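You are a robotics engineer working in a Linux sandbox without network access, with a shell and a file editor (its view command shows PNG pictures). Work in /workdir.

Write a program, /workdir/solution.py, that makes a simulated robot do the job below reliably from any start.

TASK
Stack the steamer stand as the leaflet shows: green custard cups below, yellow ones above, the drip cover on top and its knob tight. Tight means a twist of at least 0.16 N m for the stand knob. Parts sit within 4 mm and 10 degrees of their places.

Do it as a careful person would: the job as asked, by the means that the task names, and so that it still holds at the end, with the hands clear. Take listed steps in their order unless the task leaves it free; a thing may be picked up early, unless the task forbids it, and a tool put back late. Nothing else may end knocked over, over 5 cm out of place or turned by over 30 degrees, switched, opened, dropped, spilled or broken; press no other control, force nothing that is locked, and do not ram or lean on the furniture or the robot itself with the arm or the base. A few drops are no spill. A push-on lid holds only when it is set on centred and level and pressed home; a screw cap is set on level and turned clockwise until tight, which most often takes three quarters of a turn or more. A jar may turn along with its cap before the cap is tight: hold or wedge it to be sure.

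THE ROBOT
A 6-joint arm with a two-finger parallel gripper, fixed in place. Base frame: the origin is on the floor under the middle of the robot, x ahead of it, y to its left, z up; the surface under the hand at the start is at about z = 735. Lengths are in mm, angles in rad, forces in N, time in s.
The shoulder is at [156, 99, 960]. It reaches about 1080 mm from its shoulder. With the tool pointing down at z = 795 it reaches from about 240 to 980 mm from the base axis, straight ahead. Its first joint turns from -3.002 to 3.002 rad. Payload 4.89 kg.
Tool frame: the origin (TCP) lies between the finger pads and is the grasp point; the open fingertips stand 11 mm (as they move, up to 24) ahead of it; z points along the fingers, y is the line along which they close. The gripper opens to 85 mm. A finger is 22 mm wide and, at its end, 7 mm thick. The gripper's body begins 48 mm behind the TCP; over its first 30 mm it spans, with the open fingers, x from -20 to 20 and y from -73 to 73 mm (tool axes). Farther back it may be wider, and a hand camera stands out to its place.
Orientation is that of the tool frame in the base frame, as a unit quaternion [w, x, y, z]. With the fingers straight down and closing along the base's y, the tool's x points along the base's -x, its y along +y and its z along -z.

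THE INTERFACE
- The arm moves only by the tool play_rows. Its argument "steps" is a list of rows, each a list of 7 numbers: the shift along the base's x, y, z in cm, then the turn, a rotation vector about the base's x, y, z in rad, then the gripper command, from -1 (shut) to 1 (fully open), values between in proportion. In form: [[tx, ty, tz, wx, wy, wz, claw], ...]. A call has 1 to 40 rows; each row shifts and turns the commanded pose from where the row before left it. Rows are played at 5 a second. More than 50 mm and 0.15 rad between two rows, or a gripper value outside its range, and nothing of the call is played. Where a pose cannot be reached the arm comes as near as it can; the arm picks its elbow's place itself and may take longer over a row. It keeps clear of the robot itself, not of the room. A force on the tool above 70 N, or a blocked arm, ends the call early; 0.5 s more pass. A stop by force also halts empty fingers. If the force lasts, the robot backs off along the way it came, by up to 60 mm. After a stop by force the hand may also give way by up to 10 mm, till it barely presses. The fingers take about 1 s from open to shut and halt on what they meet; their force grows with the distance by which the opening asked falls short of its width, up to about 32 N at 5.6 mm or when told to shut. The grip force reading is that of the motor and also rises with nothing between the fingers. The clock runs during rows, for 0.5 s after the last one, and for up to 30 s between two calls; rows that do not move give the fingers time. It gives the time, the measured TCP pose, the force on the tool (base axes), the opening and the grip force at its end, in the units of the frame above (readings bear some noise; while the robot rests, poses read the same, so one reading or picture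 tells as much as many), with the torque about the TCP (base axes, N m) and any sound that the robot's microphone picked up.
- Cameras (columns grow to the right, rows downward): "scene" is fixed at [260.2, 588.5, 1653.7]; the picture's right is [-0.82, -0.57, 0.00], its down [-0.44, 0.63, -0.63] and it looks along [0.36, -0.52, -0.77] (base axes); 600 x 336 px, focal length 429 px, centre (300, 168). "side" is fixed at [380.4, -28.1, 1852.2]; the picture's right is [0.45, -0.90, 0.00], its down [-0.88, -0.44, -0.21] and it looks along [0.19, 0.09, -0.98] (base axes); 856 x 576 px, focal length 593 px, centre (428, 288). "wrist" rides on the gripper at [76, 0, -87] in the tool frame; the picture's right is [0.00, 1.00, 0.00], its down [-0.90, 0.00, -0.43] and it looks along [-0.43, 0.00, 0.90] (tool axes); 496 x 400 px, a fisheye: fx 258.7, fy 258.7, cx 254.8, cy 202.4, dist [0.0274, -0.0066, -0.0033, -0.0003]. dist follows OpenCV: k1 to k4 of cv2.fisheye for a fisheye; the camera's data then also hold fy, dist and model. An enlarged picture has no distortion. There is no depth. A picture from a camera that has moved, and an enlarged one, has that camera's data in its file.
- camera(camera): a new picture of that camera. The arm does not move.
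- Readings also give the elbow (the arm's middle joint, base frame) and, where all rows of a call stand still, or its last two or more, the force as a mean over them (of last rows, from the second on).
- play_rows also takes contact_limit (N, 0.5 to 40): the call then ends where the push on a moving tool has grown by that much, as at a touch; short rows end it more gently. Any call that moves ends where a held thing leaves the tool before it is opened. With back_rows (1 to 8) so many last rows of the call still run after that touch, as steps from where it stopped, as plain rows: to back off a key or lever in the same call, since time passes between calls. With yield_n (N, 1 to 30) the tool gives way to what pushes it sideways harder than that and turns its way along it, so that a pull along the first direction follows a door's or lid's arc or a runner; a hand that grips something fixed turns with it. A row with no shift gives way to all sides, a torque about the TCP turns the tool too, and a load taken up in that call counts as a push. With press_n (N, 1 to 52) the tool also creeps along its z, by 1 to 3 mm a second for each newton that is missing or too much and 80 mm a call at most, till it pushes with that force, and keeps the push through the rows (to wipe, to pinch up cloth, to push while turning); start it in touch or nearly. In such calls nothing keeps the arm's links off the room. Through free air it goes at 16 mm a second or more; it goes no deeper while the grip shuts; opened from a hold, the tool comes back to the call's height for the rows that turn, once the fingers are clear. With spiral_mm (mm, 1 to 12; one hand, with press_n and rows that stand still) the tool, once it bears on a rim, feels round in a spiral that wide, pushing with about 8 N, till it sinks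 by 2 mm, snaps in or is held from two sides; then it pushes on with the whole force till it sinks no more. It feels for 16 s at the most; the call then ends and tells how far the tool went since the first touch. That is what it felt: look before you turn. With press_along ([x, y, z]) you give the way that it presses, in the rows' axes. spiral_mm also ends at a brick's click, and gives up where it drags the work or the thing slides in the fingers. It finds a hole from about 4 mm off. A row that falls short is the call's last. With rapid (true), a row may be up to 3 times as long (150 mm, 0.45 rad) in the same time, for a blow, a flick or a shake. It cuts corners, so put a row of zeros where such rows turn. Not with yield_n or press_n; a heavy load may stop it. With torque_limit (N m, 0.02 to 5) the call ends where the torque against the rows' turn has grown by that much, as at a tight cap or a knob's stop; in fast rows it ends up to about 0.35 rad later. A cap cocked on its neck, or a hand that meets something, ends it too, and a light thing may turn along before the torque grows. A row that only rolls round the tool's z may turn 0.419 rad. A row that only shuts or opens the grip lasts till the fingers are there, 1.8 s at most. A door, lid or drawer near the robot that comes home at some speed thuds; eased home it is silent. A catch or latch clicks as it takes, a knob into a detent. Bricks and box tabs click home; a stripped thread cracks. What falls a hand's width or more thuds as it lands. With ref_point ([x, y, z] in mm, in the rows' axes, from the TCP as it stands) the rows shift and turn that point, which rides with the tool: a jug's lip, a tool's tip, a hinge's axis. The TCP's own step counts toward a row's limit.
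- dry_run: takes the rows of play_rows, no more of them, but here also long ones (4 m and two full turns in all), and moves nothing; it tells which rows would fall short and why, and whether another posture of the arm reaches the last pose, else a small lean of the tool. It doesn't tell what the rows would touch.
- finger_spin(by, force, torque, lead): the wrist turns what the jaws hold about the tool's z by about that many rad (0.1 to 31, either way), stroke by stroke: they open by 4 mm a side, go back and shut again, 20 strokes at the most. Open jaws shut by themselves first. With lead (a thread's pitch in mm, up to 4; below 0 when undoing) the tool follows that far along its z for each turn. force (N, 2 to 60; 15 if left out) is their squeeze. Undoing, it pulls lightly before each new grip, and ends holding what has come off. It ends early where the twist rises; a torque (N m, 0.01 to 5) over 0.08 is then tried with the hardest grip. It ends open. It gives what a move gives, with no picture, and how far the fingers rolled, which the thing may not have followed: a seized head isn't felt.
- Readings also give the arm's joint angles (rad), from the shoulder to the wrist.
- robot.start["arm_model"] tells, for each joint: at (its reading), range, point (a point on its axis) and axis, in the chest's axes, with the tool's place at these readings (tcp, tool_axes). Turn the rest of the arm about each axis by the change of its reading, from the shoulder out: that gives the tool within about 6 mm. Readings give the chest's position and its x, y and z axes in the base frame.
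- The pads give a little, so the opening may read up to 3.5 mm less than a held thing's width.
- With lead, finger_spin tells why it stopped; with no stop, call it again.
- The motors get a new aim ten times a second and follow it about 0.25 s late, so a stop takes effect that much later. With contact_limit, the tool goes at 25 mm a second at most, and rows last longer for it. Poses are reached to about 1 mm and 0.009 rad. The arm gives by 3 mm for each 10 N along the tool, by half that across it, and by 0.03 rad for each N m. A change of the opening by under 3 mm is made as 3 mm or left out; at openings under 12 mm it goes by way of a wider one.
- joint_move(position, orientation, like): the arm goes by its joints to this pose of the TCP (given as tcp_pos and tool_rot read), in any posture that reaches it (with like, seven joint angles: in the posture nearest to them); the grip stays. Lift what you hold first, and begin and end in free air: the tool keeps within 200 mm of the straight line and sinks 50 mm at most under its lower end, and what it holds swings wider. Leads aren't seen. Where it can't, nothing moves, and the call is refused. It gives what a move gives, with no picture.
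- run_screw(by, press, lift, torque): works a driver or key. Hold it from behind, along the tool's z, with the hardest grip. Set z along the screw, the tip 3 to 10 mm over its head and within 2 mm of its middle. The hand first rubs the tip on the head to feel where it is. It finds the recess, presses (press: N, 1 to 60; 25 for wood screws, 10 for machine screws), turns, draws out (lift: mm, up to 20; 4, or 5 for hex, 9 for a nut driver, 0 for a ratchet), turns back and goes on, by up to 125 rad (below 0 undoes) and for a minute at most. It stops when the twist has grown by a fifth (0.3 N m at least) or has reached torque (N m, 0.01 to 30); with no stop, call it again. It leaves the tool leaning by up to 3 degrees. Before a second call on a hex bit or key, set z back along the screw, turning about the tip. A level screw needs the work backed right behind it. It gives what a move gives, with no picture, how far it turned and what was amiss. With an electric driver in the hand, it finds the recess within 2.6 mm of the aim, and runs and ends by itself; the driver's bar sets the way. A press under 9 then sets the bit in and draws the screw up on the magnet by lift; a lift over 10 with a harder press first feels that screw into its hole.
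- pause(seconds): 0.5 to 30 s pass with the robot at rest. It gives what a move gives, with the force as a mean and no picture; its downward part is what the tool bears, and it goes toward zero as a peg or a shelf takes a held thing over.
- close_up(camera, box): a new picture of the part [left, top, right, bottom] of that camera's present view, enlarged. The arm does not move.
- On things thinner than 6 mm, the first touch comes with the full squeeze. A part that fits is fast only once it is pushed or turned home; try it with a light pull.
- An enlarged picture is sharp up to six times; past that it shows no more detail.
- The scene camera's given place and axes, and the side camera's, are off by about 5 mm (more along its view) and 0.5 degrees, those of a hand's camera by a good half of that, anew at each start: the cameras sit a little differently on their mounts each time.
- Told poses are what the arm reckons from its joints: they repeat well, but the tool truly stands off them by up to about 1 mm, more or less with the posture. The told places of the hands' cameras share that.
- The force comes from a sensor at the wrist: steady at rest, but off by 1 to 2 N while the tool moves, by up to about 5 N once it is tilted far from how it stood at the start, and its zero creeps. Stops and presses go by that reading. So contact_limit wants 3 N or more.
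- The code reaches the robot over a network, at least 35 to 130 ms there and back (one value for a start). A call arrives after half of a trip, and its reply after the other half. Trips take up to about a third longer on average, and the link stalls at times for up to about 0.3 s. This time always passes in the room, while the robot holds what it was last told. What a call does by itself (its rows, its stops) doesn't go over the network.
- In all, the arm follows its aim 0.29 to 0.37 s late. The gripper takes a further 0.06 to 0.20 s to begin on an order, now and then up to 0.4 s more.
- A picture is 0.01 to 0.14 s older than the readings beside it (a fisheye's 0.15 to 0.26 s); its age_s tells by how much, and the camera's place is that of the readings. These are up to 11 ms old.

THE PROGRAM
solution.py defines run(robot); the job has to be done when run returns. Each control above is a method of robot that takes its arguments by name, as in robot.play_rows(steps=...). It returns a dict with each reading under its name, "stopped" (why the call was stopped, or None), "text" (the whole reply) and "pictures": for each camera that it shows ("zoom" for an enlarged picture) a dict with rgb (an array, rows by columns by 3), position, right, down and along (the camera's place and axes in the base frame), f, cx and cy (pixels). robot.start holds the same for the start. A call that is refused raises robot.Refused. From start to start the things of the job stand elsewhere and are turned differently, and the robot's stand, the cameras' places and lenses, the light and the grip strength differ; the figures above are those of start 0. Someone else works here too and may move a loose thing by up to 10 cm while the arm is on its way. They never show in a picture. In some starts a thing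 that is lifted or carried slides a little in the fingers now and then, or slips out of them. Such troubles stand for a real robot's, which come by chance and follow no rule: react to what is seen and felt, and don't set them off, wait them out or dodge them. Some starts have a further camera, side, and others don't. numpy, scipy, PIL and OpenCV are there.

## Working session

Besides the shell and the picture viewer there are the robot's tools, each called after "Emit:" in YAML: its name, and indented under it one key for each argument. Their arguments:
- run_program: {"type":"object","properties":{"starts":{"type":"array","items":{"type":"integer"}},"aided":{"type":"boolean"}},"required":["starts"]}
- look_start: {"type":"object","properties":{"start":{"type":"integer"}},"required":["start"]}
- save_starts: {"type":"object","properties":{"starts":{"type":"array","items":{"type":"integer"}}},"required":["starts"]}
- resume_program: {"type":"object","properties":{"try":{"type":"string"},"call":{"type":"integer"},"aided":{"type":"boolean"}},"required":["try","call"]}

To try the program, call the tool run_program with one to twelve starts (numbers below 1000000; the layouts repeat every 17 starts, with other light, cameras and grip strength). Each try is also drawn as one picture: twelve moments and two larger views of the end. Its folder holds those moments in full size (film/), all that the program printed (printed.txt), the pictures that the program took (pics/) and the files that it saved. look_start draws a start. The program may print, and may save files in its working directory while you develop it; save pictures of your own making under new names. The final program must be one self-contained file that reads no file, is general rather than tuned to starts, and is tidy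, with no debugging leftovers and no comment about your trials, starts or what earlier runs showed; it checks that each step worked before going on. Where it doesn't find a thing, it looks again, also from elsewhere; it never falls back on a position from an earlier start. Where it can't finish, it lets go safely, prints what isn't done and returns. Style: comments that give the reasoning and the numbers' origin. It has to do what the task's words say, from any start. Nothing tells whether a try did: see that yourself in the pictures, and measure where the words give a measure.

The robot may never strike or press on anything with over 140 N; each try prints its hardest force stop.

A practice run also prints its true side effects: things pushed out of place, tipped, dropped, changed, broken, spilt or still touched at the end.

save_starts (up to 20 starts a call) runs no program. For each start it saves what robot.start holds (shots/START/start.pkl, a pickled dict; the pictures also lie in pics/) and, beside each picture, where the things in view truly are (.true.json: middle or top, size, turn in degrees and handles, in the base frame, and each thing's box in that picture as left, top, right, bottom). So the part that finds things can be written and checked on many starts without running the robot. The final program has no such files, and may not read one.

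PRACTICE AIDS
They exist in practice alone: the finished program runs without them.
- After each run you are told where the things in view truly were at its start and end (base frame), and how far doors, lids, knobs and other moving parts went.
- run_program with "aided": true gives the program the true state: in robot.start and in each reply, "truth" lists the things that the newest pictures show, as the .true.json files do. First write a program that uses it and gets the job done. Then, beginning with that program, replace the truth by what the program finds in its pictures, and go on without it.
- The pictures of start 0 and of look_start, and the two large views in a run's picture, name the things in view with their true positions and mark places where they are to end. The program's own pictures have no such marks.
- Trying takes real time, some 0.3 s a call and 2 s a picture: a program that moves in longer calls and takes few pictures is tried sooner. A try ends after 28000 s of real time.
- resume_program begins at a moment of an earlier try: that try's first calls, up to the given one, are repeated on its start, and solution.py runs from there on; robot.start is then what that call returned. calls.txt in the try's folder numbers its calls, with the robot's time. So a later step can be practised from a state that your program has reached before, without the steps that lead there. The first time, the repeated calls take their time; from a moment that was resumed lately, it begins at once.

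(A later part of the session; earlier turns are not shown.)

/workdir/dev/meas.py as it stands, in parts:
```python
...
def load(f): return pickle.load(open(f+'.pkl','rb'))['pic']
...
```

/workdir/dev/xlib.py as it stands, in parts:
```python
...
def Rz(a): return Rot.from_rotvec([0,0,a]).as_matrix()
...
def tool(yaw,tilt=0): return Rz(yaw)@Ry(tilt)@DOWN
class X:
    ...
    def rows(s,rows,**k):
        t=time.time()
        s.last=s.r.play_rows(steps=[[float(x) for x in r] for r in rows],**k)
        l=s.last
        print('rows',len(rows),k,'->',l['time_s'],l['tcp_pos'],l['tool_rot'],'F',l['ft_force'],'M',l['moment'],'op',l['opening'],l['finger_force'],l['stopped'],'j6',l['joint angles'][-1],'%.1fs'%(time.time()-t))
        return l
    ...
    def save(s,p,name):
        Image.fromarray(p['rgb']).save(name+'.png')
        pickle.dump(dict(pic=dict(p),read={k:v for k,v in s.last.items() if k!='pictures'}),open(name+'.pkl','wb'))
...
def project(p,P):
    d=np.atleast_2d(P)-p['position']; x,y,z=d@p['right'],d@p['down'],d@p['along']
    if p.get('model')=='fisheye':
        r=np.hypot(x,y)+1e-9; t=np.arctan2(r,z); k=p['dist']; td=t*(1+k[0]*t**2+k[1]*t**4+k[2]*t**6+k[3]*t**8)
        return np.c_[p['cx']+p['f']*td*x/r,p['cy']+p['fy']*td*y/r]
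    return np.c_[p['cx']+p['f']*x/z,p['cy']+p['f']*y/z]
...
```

View /workdir/v/m.png

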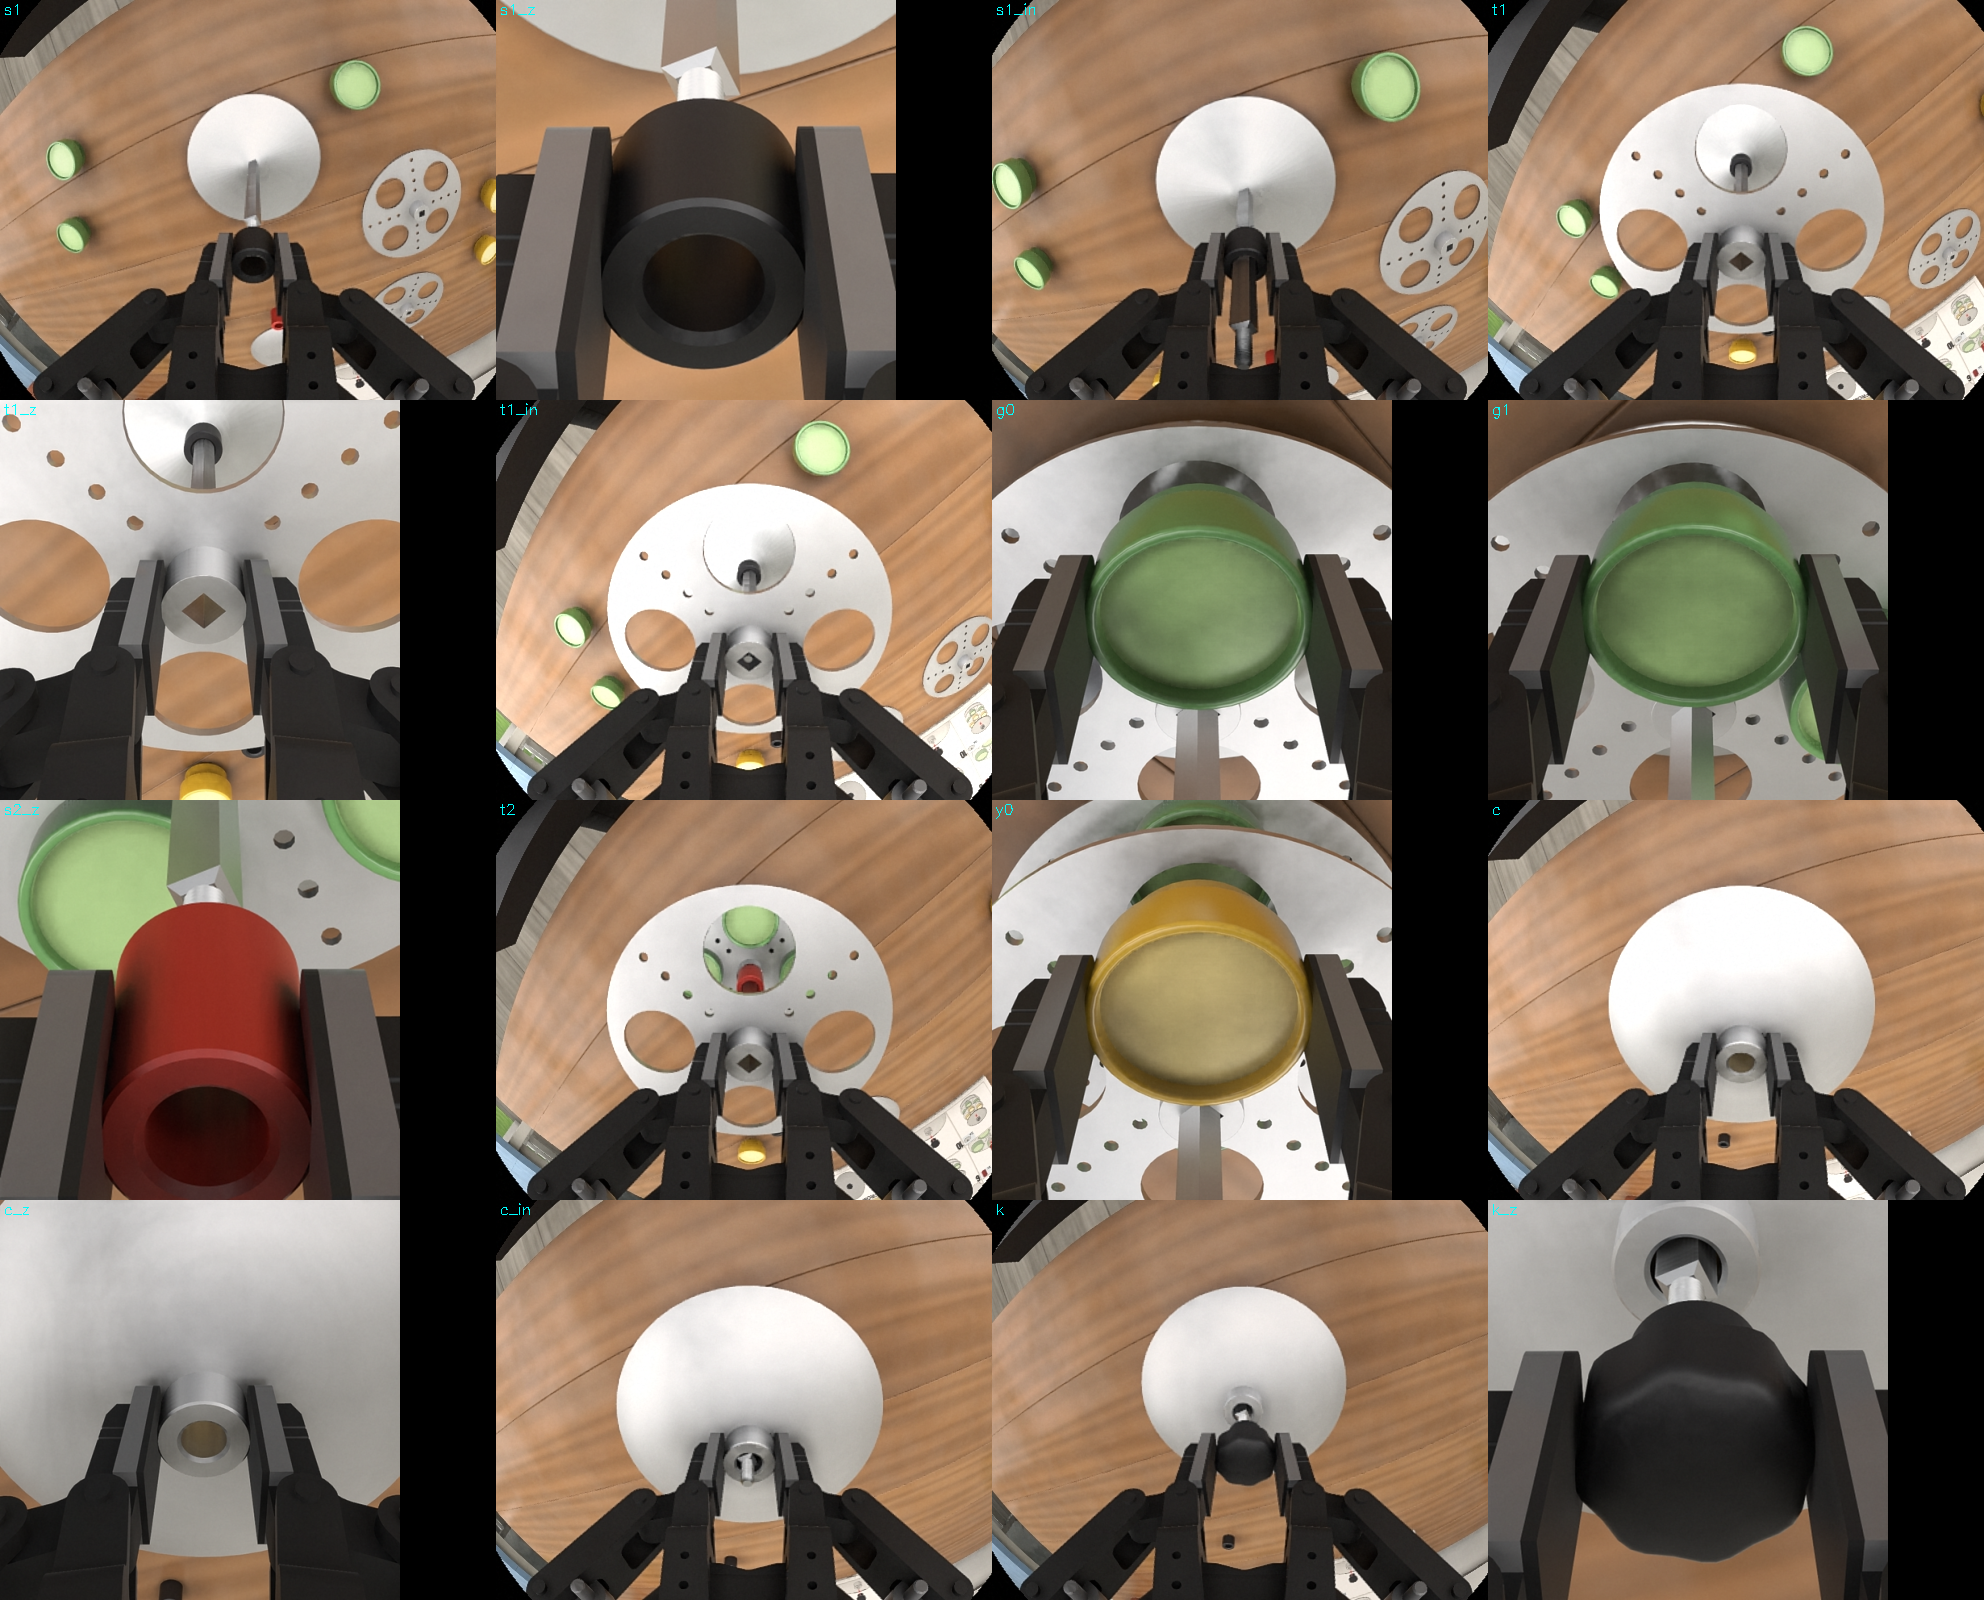

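```bash
cd /workdir/runs/005_start0; grep "^rows" printed.txt | awk '{t=$NF; sub("s","",t); for(i=1;i<=NF;i++) if($i=="->") s=$(i+1); printf "%s/%.1f/%s ", $2, s-p, t; p=s; S+=t} END {print "\nTOTAL",S}' | fold -w 200; grep "^cam\|^zoom" printed.txt | awk '{printf "%s ",$3}'; echo; tail -14 calls.txt; grep -A100 "TRUTH knob on" printed.txt | grep -v "^TRUTH\|^chest\|^elbow" | head -48; grep "TRUTH t1" printed.txt
```

```text
3/1.4/0.9 9/2.5/1.5 1/1.5/0.8 6/2.0/1.3 2/2.2/2.3 6/2.0/2.7 5/1.7/2.5 27/6.6/9.6 2/1.2/1.6 4/2.1/1.9 4/1.7/1.3 2/1.3/0.7 10/2.8/1.9 1/1.2/0.9 6/1.9/1.3 2/2.2/3.1 6/2.0/2.2 12/3.2/3.9 27/2.9/3.3 2/1.2/
1.4 4/2.2/1.8 3/1.3/1.0 2/1.3/0.8 15/3.7/2.0 1/1.4/0.8 6/2.0/1.4 2/2.2/2.3 6/1.9/2.3 21/5.0/5.4 5/1.7/2.0 8/2.5/3.4 2/1.4/2.8 4/1.9/1.9 5/1.7/1.6 2/1.2/0.7 18/4.3/2.7 1/1.7/1.1 6/1.9/1.3 2/2.2/2.4 6/1
.9/2.6 7/2.2/2.7 5/1.9/2.4 8/2.6/4.3 2/1.1/2.1 4/2.0/1.6 5/1.7/1.0 2/1.2/0.6 8/2.4/1.2 1/1.6/0.9 6/1.9/1.1 2/2.4/2.0 6/2.0/2.2 15/3.9/4.2 5/1.8/1.8 8/2.5/4.0 2/1.1/2.1 4/2.0/2.5 5/1.7/1.3 2/1.2/0.8 14
/3.6/2.3 1/1.1/0.8 6/1.9/1.4 2/2.4/2.0 6/2.0/2.3 25/5.7/6.9 5/1.8/2.2 8/2.4/4.6 2/1.2/2.8 4/1.9/2.8 5/1.8/1.3 2/1.2/0.8 21/5.0/3.3 1/1.3/0.9 6/2.0/1.4 2/2.4/2.6 6/1.9/2.8 8/2.4/3.1 30/7.2/8.2 2/1.1/1.
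1 4/2.2/1.8 4/1.5/0.9 2/1.4/0.7 11/3.0/1.7 1/1.2/0.8 6/1.9/1.4 2/2.5/3.3 6/2.0/2.4 11/2.9/3.0 25/6.2/9.7 2/1.2/3.9 4/2.2/2.8 4/1.5/1.0 2/1.4/1.0 12/3.1/2.0 1/1.3/1.2 6/2.0/1.5 2/2.2/2.6 6/1.9/2.8 20/4
.8/6.3 4/1.5/2.0 8/2.6/5.3 2/1.2/3.6 4/1.9/3.1 4/1.6/1.3 2/1.2/0.9 20/4.7/3.2 1/1.6/1.2 6/2.0/1.3 2/2.2/2.2 6/1.9/2.6 10/2.8/3.3 4/1.5/1.7 8/2.6/3.3 2/1.1/4.1 4/2.0/3.3 4/1.5/1.2 2/1.2/1.0 11/2.9/1.7 
1/1.2/0.7 6/1.9/1.3 2/2.4/2.5 6/2.0/2.3 11/3.0/3.8 4/1.5/1.8 8/2.6/6.3 2/1.2/4.1 4/1.9/3.0 4/1.6/1.2 2/1.2/0.9 13/3.3/2.4 1/1.3/0.9 6/2.0/1.6 2/2.4/2.5 6/2.0/2.3 24/5.5/6.8 4/1.6/1.8 8/2.6/6.1 2/1.1/5
.2 4/2.0/3.1 4/1.5/1.3 2/1.3/0.9 22/5.1/3.7 1/1.4/0.8 6/1.9/1.6 2/1.6/0.9 6/1.9/1.4 8/2.4/1.5 19/5.0/3.5 2/1.2/3.8 4/2.1/2.8 4/1.6/0.9 2/1.2/0.8 10/2.8/2.0 1/1.1/1.0 6/2.0/1.3 2/2.2/2.5 6/2.0/2.4 10/2
.7/3.5 17/4.7/9.0 2/1.1/4.0 4/2.2/4.1 3/1.3/1.3 2/1.3/0.8 13/3.3/2.3 1/1.4/1.0 6/1.9/1.4 2/2.4/2.3 6/2.0/2.0 13/3.3/3.4 6/1.9/3.4 2/1.2/4.2 2/172.2/3.1 4/1.5/1.0 
TOTAL 415.4
1.0s 0.9s 1.0s 1.2s 1.0s 0.8s 0.9s 1.0s 0.8s 0.9s 0.7s 0.8s 0.7s 1.0s 0.9s 1.7s 0.9s 1.0s 0.9s 1.0s 0.8s 0.9s 1.0s 0.9s 0.9s 1.0s 0.9s 0.9s 
205 369.4 s close_up
206 371.0 s play_rows
207 372.2 s play_rows
208 372.3 s camera
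209 440.0 s finger_spin
210 440.1 s camera
211 508.7 s finger_spin
212 508.8 s camera
213 539.9 s finger_spin
214 540.0 s camera
215 542.3 s finger_spin
216 542.4 s camera
217 544.4 s play_rows
218 545.9 s play_rows
time_s: 440.0
tcp_pos: [419.0, 6.0, 923.0]
tool_rot: [0.006, 0.997, 0.074, -0.001]
ft_force: [0.1, -0.3, 0.0]
mean force: [-0.11, 0.05, 0.18]
moment: [0.04, 0.01, -0.05]
opening: 46.7
finger_force: 0.0
joint angles: [-0.358, -0.232, 0.0, 2.365, 2.135, 1.583, 2.637]
fingers rolled: 18.326
strokes: 7
time_s: 508.7
tcp_pos: [418.3, 5.6, 922.4]
tool_rot: [0.004, 0.997, 0.079, -0.001]
ft_force: [-0.7, -0.5, -0.4]
mean force: [-0.64, -0.31, -0.18]
moment: [0.08, -0.08, -0.01]
opening: 44.9
finger_force: 0.0
joint angles: [-0.361, -0.236, 0.0, 2.368, 2.136, 1.58, 2.621]
fingers rolled: 15.708
strokes: 6
time_s: 539.9
tcp_pos: [419.0, 8.3, 927.4]
tool_rot: [0.0, -0.078, 0.997, -0.01]
ft_force: [-0.5, 0.7, 0.3]
mean force: [-0.49, 1.14, 1.12]
moment: [-0.04, -0.08, -0.02]
opening: 0.0
finger_force: 26.0
joint angles: [-0.346, -0.243, 0.0, 2.36, 2.126, 1.59, -0.503]
fingers rolled: 3.142
strokes: 2
stopped: the grip shut on nothing
time_s: 542.3
tcp_pos: [419.0, 8.3, 927.4]
tool_rot: [0.0, -0.078, 0.997, -0.01]
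ft_force: [-0.2, 1.1, 0.4]
mean force: [-0.32, 0.97, 0.26]
moment: [-0.12, -0.03, -0.02]
opening: 0.0
finger_force: 25.5
joint angles: [-0.346, -0.243, 0.0, 2.36, 2.126, 1.59, -0.503]
fingers rolled: 0.0
strokes: 0
stopped: the jaws are shut, and hold nothing
rows 2 {} -> 544.4 [418.9, 8.4, 927.5] [0.0, -0.078, 0.997, -0.01] F [-0.2, 0.3, -0.1] M [-0.01, -0.04, -0.02] op 60.0 0.0 None j6 -0.503 3.1s
rows 4 {} -> 545.9 [418.5, 8.5, 1027.8] [0.0, -0.078, 0.997, -0.01] F [0.2, -0.2, -0.9] M [0.03, 0.02, -0.03] op 60.0 0.1 None j6 -0.503 1.0s
TRUTH t1 [('steamer s', [419.0, 6.0, 810.0], 3.0, 0, [735.0, 885.0]), ('short spa', [419.0, 5.0, 759.0], 49.0, 0, [749.0, 769.0]), ('cup tier', [419.0, 6.0, 778.0], -177.0, 0, [769.0, 787.0])]
```

```bash
cd /workdir; cat > dev/tr.py <<'E'
import pickle,json,numpy as np
def truth(s):
    s%=17
    T={}
    for cam in ('scene','side','wrist'):
        for t in json.load(open(f'/workdir/shots/{s}/pics/000_{cam}.true.json'))['things']:
            T[(t['name'],tuple(t['centre']))]=t
    return list(T.values())
E
cat > /tmp/a.py <<'E'
import sys; sys.path.insert(0,'dev')
from tr import *
for s in range(17):
    d=pickle.load(open(f'shots/{s}/start.pkl','rb')); p=d['pictures']['scene']; T=truth(s)
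    a=p['position']+p['along']*(735-p['position'][2])/p['along'][2]
    az0=np.degrees(np.arctan2(a[1],a[0]-60))
    C=np.array([t['centre'][:2] for t in T]); R=np.array([t['size'][0]/2 for t in T])
    az=np.degrees(np.arctan2(C[:,1],C[:,0]-60))-az0
    G=np.linalg.norm(C[:,None]-C[None],axis=2)-R[:,None]-R[None]+np.eye(16)*999
    i,j=np.unravel_index(G.argmin(),G.shape); f=[k for k,t in enumerate(T) if 'foot' in t['name']][0]
    print(s,np.round(a[:2]),round(az0),round(az.min()),round(az.max()),'gap',round(G.min()),T[i]['name'],T[j]['name'],'footgap',round(G[f].min()),'seen in scene',len(json.load(open(f'shots/{s}/pics/000_scene.true.json'))['things']))
# leaflet corners at start 0
d=pickle.load(open('shots/0/start.pkl','rb'))['pictures']
def ray(p,u,v): r=p['along']+p['right']*(u-p['cx'])/p['f']+p['down']*(v-p['cy'])/p['f']; return p['position'],r/np.linalg.norm(r)
def tri(a,b):
    A=sum(np.eye(3)-np.outer(r,r) for o,r in(a,b)); B=sum((np.eye(3)-np.outer(r,r))@o for o,r in(a,b)); return np.round(np.linalg.solve(A,B))
print(tri(ray(d['scene'],239,11),ray(d['side'],717,88)),tri(ray(d['scene'],283,100),ray(d['side'],627,221)),tri(ray(d['scene'],187,191),ray(d['side'],436,134)))
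print('plant',tri(ray(d['scene'],320,42),ray(d['side'],820,262)))
E
python3 /tmp/a.py
cat > dev/e4.py <<'E'
T=735.
def j1(p): return np.arctan2(p[1],p[0]-60)-np.arcsin(134/np.hypot(p[0]-60,p[1]))
def wrap(a,per=2*np.pi): return (a+per/2)%per-per/2
def run(robot):
    t0=time.time()
    x=X(robot); x.yaw=0.
    def move(p,yaw):
        n=max(1,int(np.ceil(max(np.linalg.norm(np.array(p)-x.p)/48,abs(yaw-x.yaw)/.145))))
        d=(np.array(p)-x.p)/n/10; rows=[[*d,0,0,(yaw-x.yaw)/n,x.g]]*n+[[0]*6+[x.g]]
        while rows:
            l=x.rows(rows[:40]); rows=rows[40:]
            if 'out of reach' in l['text'] or l['stopped']: print(l['text'])
        x.p=np.array(l['tcp_pos'],float); x.yaw=yaw; x.R=tool(yaw)
    def zoom(P,r,name):
        w=dict(robot.start['pictures']['wrist']); R=Rz(x.yaw)
        for k in('right','down','along'): w[k]=R@w[k]
        w['position']=x.p+R@(w['position']-np.array(robot.start['tcp_pos']))
        u,v=project(w,P)[0]; h=max(42,258*np.arctan(r/np.linalg.norm(P-w['position'])))
        x.zoom('wrist',[u-h,v-h,u+h,v+h],name)
    p=robot.start['pictures']['scene']; a=p['position']+p['along']*(735-p['position'][2])/p['along'][2]
    az0=np.arctan2(a[1],a[0]-60); x.save(p,'scene')
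    s=1 if np.arctan2(x.p[1],x.p[0]-60)<az0 else -1
    for i,da in enumerate((-.55,0,.55)):
        az=az0+s*da; move([60+560*np.cos(az),560*np.sin(az),T+340],az); x.cam('wrist','sv%d'%i)
    tr=robot.camera(camera='side')['truth'] if 'side' in robot.start['pictures'] else robot.start['truth']
    tr=sorted(tr+[t for t in robot.start['truth'] if t['name'] not in [q['name'] for q in tr]],key=lambda t:np.hypot(*t['centre'][:2]))
    pickle.dump(tr,open('truth.pkl','wb'))
    def get(n): return [t for t in tr if t['name']==n][0]
    c=np.array(get('cup tier')['centre']); y=j1(c); move([c[0],c[1],T+200],y)
    for i,(dy,h) in enumerate(((-2.1,200),(0,200),(2.1,200),(0,100))):
        if h<200: move([c[0],c[1],T+200],y+dy)
        move([c[0],c[1],T+h],y+dy); zoom(c,95,'cal%d'%i)
    move([c[0],c[1],T+215],y)
    c=np.array(get('steamer stand foot')['centre']); y=j1(c)
    for i,dy in enumerate((0,.8,1.6)):
        move([c[0],c[1],T+195],y+dy); x.cam('wrist','footf%d'%i); zoom(np.array([c[0],c[1],T+30]),95,'foot%d'%i); zoom(np.array([c[0],c[1],T+125]),10,'post%d'%i)
    for n,tag in (('short spacer','ss'),('long spacer','ls'),('stand knob','kn'),('green custard cup','gc'),('yellow custard cup','yc'),('drip cover','dc')):
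        c=np.array(get(n)['centre']); r=np.hypot(c[0]-60,c[1]); y=np.arctan2(c[1],c[0]-60)
        if r>850: continue
        move([c[0],c[1],T+215],y); x.cam('wrist',tag+'_f'); move([c[0],c[1],T+75],y); zoom(c,get(n)['size'][0]/2+14,tag); move([c[0],c[1],T+215],y)
    print('REAL',t0,time.time()-t0)
E
cat dev/xlib.py dev/e4.py > solution.py
```

```text
0 [692. -28.] -3 -35 35 gap 24 long spacer drip cover footgap 35 seen in scene 16
1 [479. 490.] 49 -37 26 gap 35 steamer stand foot drip cover footgap 35 seen in scene 16
2 [647. -18.] -2 -34 43 gap 31 cup tier yellow custard cup footgap 44 seen in scene 16
3 [485. 417.] 44 -40 42 gap 38 long spacer yellow custard cup footgap 67 seen in scene 16
4 [557. 594.] 50 -32 28 gap 27 green custard cup cup tier footgap 34 seen in scene 16
5 [417. 612.] 60 -44 19 gap 33 cup tier cup tier footgap 43 seen in scene 16
6 [ 529. -115.] -14 -31 43 gap 23 steamer stand foot yellow custard cup footgap 23 seen in scene 16
7 [450. 410.] 46 -33 42 gap 27 green custard cup short spacer footgap 54 seen in scene 16
8 [494. 463.] 47 -37 40 gap 33 short spacer drip cover footgap 49 seen in scene 16
9 [423. 540.] 56 -41 21 gap 24 cup tier cup tier footgap 29 seen in scene 16
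10 [582. 493.] 43 -34 29 gap 34 short spacer stand knob footgap 53 seen in scene 16
11 [527. -13.] -2 -50 36 gap 31 green custard cup stand knob footgap 38 seen in scene 16
12 [687. 339.] 28 -24 40 gap 23 yellow custard cup yellow custard cup footgap 37 seen in scene 16
13 [ 706. -394.] -31 -37 36 gap 31 short spacer drip cover footgap 55 seen in scene 16
14 [429. 465.] 52 -42 26 gap 23 steamer stand foot cup tier footgap 23 seen in scene 16
15 [742. -69.] -6 -36 45 gap 34 steamer stand foot drip cover footgap 34 seen in scene 16
16 [380. 490.] 57 -49 33 gap 31 steamer stand foot cup tier footgap 31 seen in scene 16
[1029. -212. 1007.] [ 882. -211.  752.] [890. 207. 733.]
plant [ 998. -599.  701.]
```

Emit:
run_program:
  starts: [1,4,5,8,10,11,12,13,15,16,23,24]
  aided: true

```text
start 1: the program ran to its end; ended at 62 s after 50 calls; force stops 0; side effects: none; picture: runs/006_start1/film.png
truly, at the start (base frame, mm): steamer stand foot middle [673.0, 519.0, 810.0], turned 38.0 degrees; short spacer middle [630.0, 395.0, 745.0], turned -115.0 degrees; cup tier middle [341.0, 391.0, 744.0], turned -176.0 degrees; green custard cup middle [227.0, 652.0, 750.0], turned 24.0 degrees; green custard cup middle [361.0, 853.0, 750.0], turned 45.0 degrees; green custard cup middle [946.0, 215.0, 750.0], turned -119.0 degrees; green custard cup middle [688.0, 275.0, 750.0], turned -137.0 degrees; long spacer middle [688.0, 681.0, 750.0], turned -88.0 degrees; cup tier middle [481.0, 651.0, 744.0], turned -31.0 degrees; yellow custard cup middle [238.0, 548.0, 750.0], turned 142.0 degrees; yellow custard cup middle [450.0, 880.0, 750.0], turned -61.0 degrees; yellow custard cup middle [916.0, 305.0, 750.0], turned -163.0 degrees; yellow custard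 cup middle [718.0, 146.0, 750.0], turned 68.0 degrees; short spacer middle [833.0, 250.0, 745.0], turned 141.0 degrees; drip cover middle [826.0, 412.0, 750.0], turned -44.0 degrees; stand knob middle [461.0, 215.0, 749.0], turned 14.0 degrees
truly, at the end (base frame, mm): steamer stand foot middle [673.0, 519.0, 810.0], turned 38.0 degrees; short spacer middle [630.0, 395.0, 745.0], turned -115.0 degrees; cup tier middle [341.0, 391.0, 744.0], turned -176.0 degrees; green custard cup middle [227.0, 652.0, 750.0], turned 24.0 degrees; green custard cup middle [361.0, 853.0, 750.0], turned 45.0 degrees; green custard cup middle [946.0, 215.0, 750.0], turned -119.0 degrees; green custard cup middle [688.0, 275.0, 750.0], turned -137.0 degrees; long spacer middle [688.0, 681.0, 750.0], turned -88.0 degrees; cup tier middle [481.0, 651.0, 744.0], turned -31.0 degrees; yellow custard cup middle [238.0, 548.0, 750.0], turned 142.0 degrees; yellow custard cup middle [450.0, 880.0, 750.0], turned -61.0 degrees; yellow custard cup middle [916.0, 305.0, 750.0], turned -163.0 degrees; yellow custard cup middle [718.0, 146.0, 750.0], turned 68.0 degrees; short spacer middle [833.0, 250.0, 745.0], turned 141.0 degrees; drip cover middle [826.0, 412.0, 750.0], turned -44.0 degrees; stand knob middle [461.0, 215.0, 749.0], turned 14.0 degrees
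432, 0.512 , 0.4307]), 'along': array([ 0.353 ,  0.2467, -0.9025]), 'f': 1500.2, 'cx': 252.3, 'cy': 220.2, 'age_s': 0.203}
rows 4 {} -> 45.1 [629.4, 395.6, 949.4] [0.001, -0.298, 0.955, 0.002] F [-0.3, 0.3, -0.1] M [-0.04, -0.04, -0.01] op 85.2 0.0 None j6 -0.195 1.1s
rows 7 {} -> 47.2 [461.1, 214.9, 949.8] [0.0, -0.244, 0.97, -0.002] F [-0.1, 0.2, -0.5] M [-0.03, 0.0, 0.01] op 85.2 0.2 None j6 -0.298 1.6s
cam kn_f 0.9s ['stopped', 'text', 'taken', 'truth', 'pictures']
rows 4 {} -> 48.9 [461.0, 214.6, 810.5] [0.0, -0.244, 0.97, -0.001] F [-0.2, 0.1, -0.1] M [-0.01, -0.02, 0.01] op 85.2 0.0 None j6 -0.298 1.1s
zoom kn 1.1s {'position': array([393. , 180.2, 897.5]), 'right': array([-0.4716,  0.8819, -0.0032]), 'down': array([0.7961, 0.4273, 0.4287]), 'along': array([ 0.3793,  0.1997, -0.9034]), 'f': 1366.9, 'cx': 254.9, 'cy': 206.1, 'age_s': 0.216}
rows 4 {} -> 50.6 [460.8, 214.7, 950.3] [0.0, -0.244, 0.97, -0.001] F [0.0, -0.2, -0.5] M [0.03, 0.01, 0.0] op 85.2 0.0 None j6 -0.298 1.3s
rows 12 {} -> 53.6 [226.1, 653.1, 949.4] [-0.003, -0.615, 0.789, -0.001] F [0.1, 0.6, -0.2] M [-0.07, 0.01, 0.0] op 85.2 0.0 None j6 -0.202 2.0s
cam gc_f 0.8s ['stopped', 'text', 'taken', 'truth', 'pictures']
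rows 4 {} -> 55.3 [227.6, 651.7, 810.6] [-0.002, -0.614, 0.789, 0.0] F [0.2, -0.1, -0.1] M [0.0, 0.03, 0.01] op 85.2 0.1 None j6 -0.206 1.2s
zoom gc 1.0s {'position': array([208. , 578.5, 897.9]), 'right': array([-0.9691,  0.2466,  0.0024]), 'down': array([0.2241, 0.8769, 0.4253]), 'along': array([ 0.1028,  0.4127, -0.905 ]), 'f': 1067.5, 'cx': 251.5, 'cy': 214.4, 'age_s': 0.23}
rows 4 {} -> 57.0 [227.3, 651.8, 950.1] [-0.002, -0.614, 0.789, 0.0] F [0.2, 0.3, -0.5] M [-0.06, 0.04, -0.01] op 85.2 0.1 None j6 -0.204 1.1s
rows 4 {} -> 58.5 [238.1, 547.6, 949.7] [0.002, -0.588, 0.809, 0.0] F [0.2, 0.3, 0.0] M [-0.05, 0.04, 0.01] op 85.2 0.0 None j6 -0.236 1.2s
cam yc_f 0.8s ['stopped', 'text', 'taken', 'truth', 'pictures']
rows 4 {} -> 60.1 [237.9, 548.3, 810.2] [0.001, -0.588, 0.809, 0.0] F [0.1, 0.2, 0.1] M [-0.02, 0.02, 0.02] op 85.2 0.2 None j6 -0.236 1.2s
zoom yc 0.7s {'position': array([212.7, 475.8, 897.1]), 'right': array([-0.9511,  0.3089, -0.0024]), 'down': array([0.2778, 0.8585, 0.4311]), 'along': array([ 0.1352,  0.4093, -0.9024]), 'f': 1067.5, 'cx': 255.7, 'cy': 214.4, 'age_s': 0.209}
rows 4 {} -> 61.9 [237.9, 548.0, 949.9] [0.002, -0.588, 0.809, 0.0] F [0.2, -0.1, -0.3] M [0.0, 0.04, 0.02] op 85.2 0.0 None j6 -0.236 1.1s
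REAL 1798949419.5400023 70.7862012386322

start 4: the program ran to its end; ended at 71 s after 60 calls; force stops 0; side effects: none; picture: runs/006_start4/film.png
truly, at the start (base frame, mm): steamer stand foot middle [571.0, 655.0, 810.0], turned -50.0 degrees; short spacer middle [369.0, 519.0, 745.0], turned 18.0 degrees; cup tier middle [270.0, 606.0, 744.0], turned -46.0 degrees; green custard cup middle [300.0, 835.0, 750.0], turned -42.0 degrees; green custard cup middle [322.0, 462.0, 750.0], turned 67.0 degrees; green custard cup middle [669.0, 201.0, 750.0], turned 142.0 degrees; green custard cup middle [470.0, 222.0, 750.0], turned -129.0 degrees; long spacer middle [490.0, 286.0, 750.0], turned 140.0 degrees; cup tier middle [400.0, 750.0, 744.0], turned -44.0 degrees; yellow custard cup middle [223.0, 796.0, 750.0], turned -108.0 degrees; yellow custard cup middle [348.0, 962.0, 750.0], turned 34.0 degrees; yellow custard cup middle [464.0, 482.0, 750.0], turned -16.0 degrees; yellow custard cup middle [877.0, 465.0, 750.0], turned 106.0 degrees; short spacer middle [509.0, 348.0, 745.0], turned 112.0 degrees; drip cover middle [696.0, 518.0, 750.0], turned 126.0 degrees; stand knob middle [448.0, 401.0, 749.0], turned 19.0 degrees
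truly, at the end (base frame, mm): steamer stand foot middle [571.0, 655.0, 810.0], turned -50.0 degrees; short spacer middle [369.0, 519.0, 745.0], turned 18.0 degrees; cup tier middle [270.0, 606.0, 744.0], turned -46.0 degrees; green custard cup middle [300.0, 835.0, 750.0], turned -42.0 degrees; green custard cup middle [322.0, 462.0, 750.0], turned 67.0 degrees; green custard cup middle [669.0, 201.0, 750.0], turned 142.0 degrees; green custard cup middle [470.0, 222.0, 750.0], turned -129.0 degrees; long spacer middle [490.0, 286.0, 750.0], turned 140.0 degrees; cup tier middle [400.0, 750.0, 744.0], turned -44.0 degrees; yellow custard cup middle [223.0, 796.0, 750.0], turned -108.0 degrees; yellow custard cup middle [348.0, 962.0, 750.0], turned 34.0 degrees; yellow custard cup middle [464.0, 482.0, 750.0], turned -16.0 degrees; yellow custard cup middle [877.0, 465.0, 750.0], turned 106.0 degrees; short spacer middle [509.0, 348.0, 745.0], turned 112.0 degrees; drip cover middle [696.0, 518.0, 750.0], turned 126.0 degrees; stand knob middle [448.0, 401.0, 749.0], turned 19.0 degrees
[0.6237, 0.651 , 0.4328]), 'along': array([ 0.299 ,  0.3129, -0.9015]), 'f': 1352.1, 'cx': 252.2, 'cy': 203.8, 'age_s': 0.232}
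rows 4 {} -> 54.9 [447.7, 401.1, 950.8] [0.002, -0.393, 0.92, 0.002] F [1.2, 0.4, -0.1] M [-0.06, 0.18, 0.0] op 85.1 0.2 None j6 -0.248 1.0s
rows 5 {} -> 56.5 [469.8, 221.3, 949.3] [0.003, -0.246, 0.969, 0.0] F [0.4, 1.0, -0.8] M [-0.14, 0.07, 0.01] op 85.1 0.1 None j6 -0.295 1.6s
cam gc_f 2.5s ['stopped', 'text', 'taken', 'truth', 'pictures']
rows 4 {} -> 58.2 [470.5, 222.7, 810.5] [0.002, -0.247, 0.969, 0.0] F [0.3, -0.1, 0.6] M [0.02, 0.06, 0.01] op 85.1 0.1 None j6 -0.291 1.0s
zoom gc 1.2s {'position': array([402. , 187.3, 897.4]), 'right': array([-0.4781,  0.8783, -0.0031]), 'down': array([0.791 , 0.4322, 0.4329]), 'along': array([ 0.3817,  0.2045, -0.9014]), 'f': 1057.3, 'cx': 262.2, 'cy': 218.9, 'age_s': 0.227}
rows 4 {} -> 59.9 [469.9, 221.6, 950.0] [0.001, -0.247, 0.969, 0.0] F [1.0, 0.6, -0.5] M [-0.1, 0.16, -0.01] op 85.1 0.1 None j6 -0.295 1.1s
rows 7 {} -> 62.1 [463.9, 482.9, 950.1] [-0.001, -0.425, 0.905, 0.0] F [1.0, 1.0, 0.0] M [-0.13, 0.14, 0.0] op 85.1 0.0 None j6 -0.218 1.6s
cam yc_f 1.4s ['stopped', 'text', 'taken', 'truth', 'pictures']
rows 4 {} -> 63.8 [463.6, 481.6, 809.3] [-0.001, -0.425, 0.905, 0.0] F [0.9, 0.3, 0.3] M [-0.06, 0.12, 0.02] op 85.1 0.1 None j6 -0.22 1.0s
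zoom yc 0.9s {'position': array([414.2, 423.5, 896.6]), 'right': array([-0.7692,  0.6389,  0.0018]), 'down': array([0.578 , 0.6947, 0.4282]), 'along': array([ 0.2724,  0.3304, -0.9037]), 'f': 1059.6, 'cx': 260.1, 'cy': 208.1, 'age_s': 0.219}
rows 4 {} -> 65.5 [464.3, 481.7, 950.9] [-0.001, -0.425, 0.905, 0.0] F [1.1, 0.0, -0.4] M [-0.01, 0.17, -0.01] op 85.1 0.0 None j6 -0.22 1.1s
rows 6 {} -> 67.5 [695.6, 517.9, 949.6] [0.0, -0.337, 0.941, 0.001] F [0.4, 0.9, -0.3] M [-0.13, 0.07, -0.01] op 85.1 0.0 None j6 -0.168 1.5s
cam dc_f 1.9s ['stopped', 'text', 'taken', 'truth', 'pictures']
rows 4 {} -> 69.1 [695.7, 518.0, 810.2] [0.0, -0.337, 0.941, 0.0] F [0.8, 0.7, 0.4] M [-0.11, 0.14, 0.01] op 85.1 0.0 None j6 -0.169 1.0s
zoom dc 1.1s {'position': array([636. , 470.5, 897.2]), 'right': array([-6.350e-01,  7.725e-01, -1.000e-04]), 'down': array([0.6973, 0.5732, 0.4305]), 'along': array([ 0.3327,  0.2732, -0.9026]), 'f': 395.4, 'cx': 254.2, 'cy': 228.6, 'age_s': 0.243}
rows 4 {} -> 70.8 [695.7, 518.1, 950.4] [0.0, -0.337, 0.941, 0.0] F [1.4, 1.2, -0.2] M [-0.17, 0.22, -0.02] op 85.1 0.0 None j6 -0.169 1.0s
REAL 1798949374.0312026 84.21391272544861

start 5: the program ran to its end; ended at 67 s after 55 calls; force stops 0; side effects: none; picture: runs/006_start5/film.png
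truly, at the start (base frame, mm): steamer stand foot middle [558.0, 554.0, 810.0], turned -46.0 degrees; short spacer middle [485.0, 412.0, 745.0], turned -77.0 degrees; cup tier middle [374.0, 618.0, 744.0], turned -47.0 degrees; green custard cup middle [352.0, 960.0, 750.0], turned -159.0 degrees; green custard cup middle [179.0, 472.0, 750.0], turned 119.0 degrees; green custard cup middle [603.0, 158.0, 750.0], turned 140.0 degrees; green custard cup middle [521.0, 354.0, 750.0], turned -135.0 degrees; long spacer middle [423.0, 476.0, 750.0], turned 131.0 degrees; cup tier middle [501.0, 763.0, 744.0], turned -47.0 degrees; yellow custard cup middle [211.0, 760.0, 750.0], turned 130.0 degrees; yellow custard cup middle [342.0, 823.0, 750.0], turned 65.0 degrees; yellow custard cup middle [692.0, 285.0, 750.0], turned -5.0 degrees; yellow custard cup middle [764.0, 210.0, 750.0], turned 20.0 degrees; short spacer middle [644.0, 444.0, 745.0], turned 22.0 degrees; drip cover middle [762.0, 495.0, 750.0], turned -43.0 degrees; stand knob middle [587.0, 391.0, 749.0], turned -169.0 degrees
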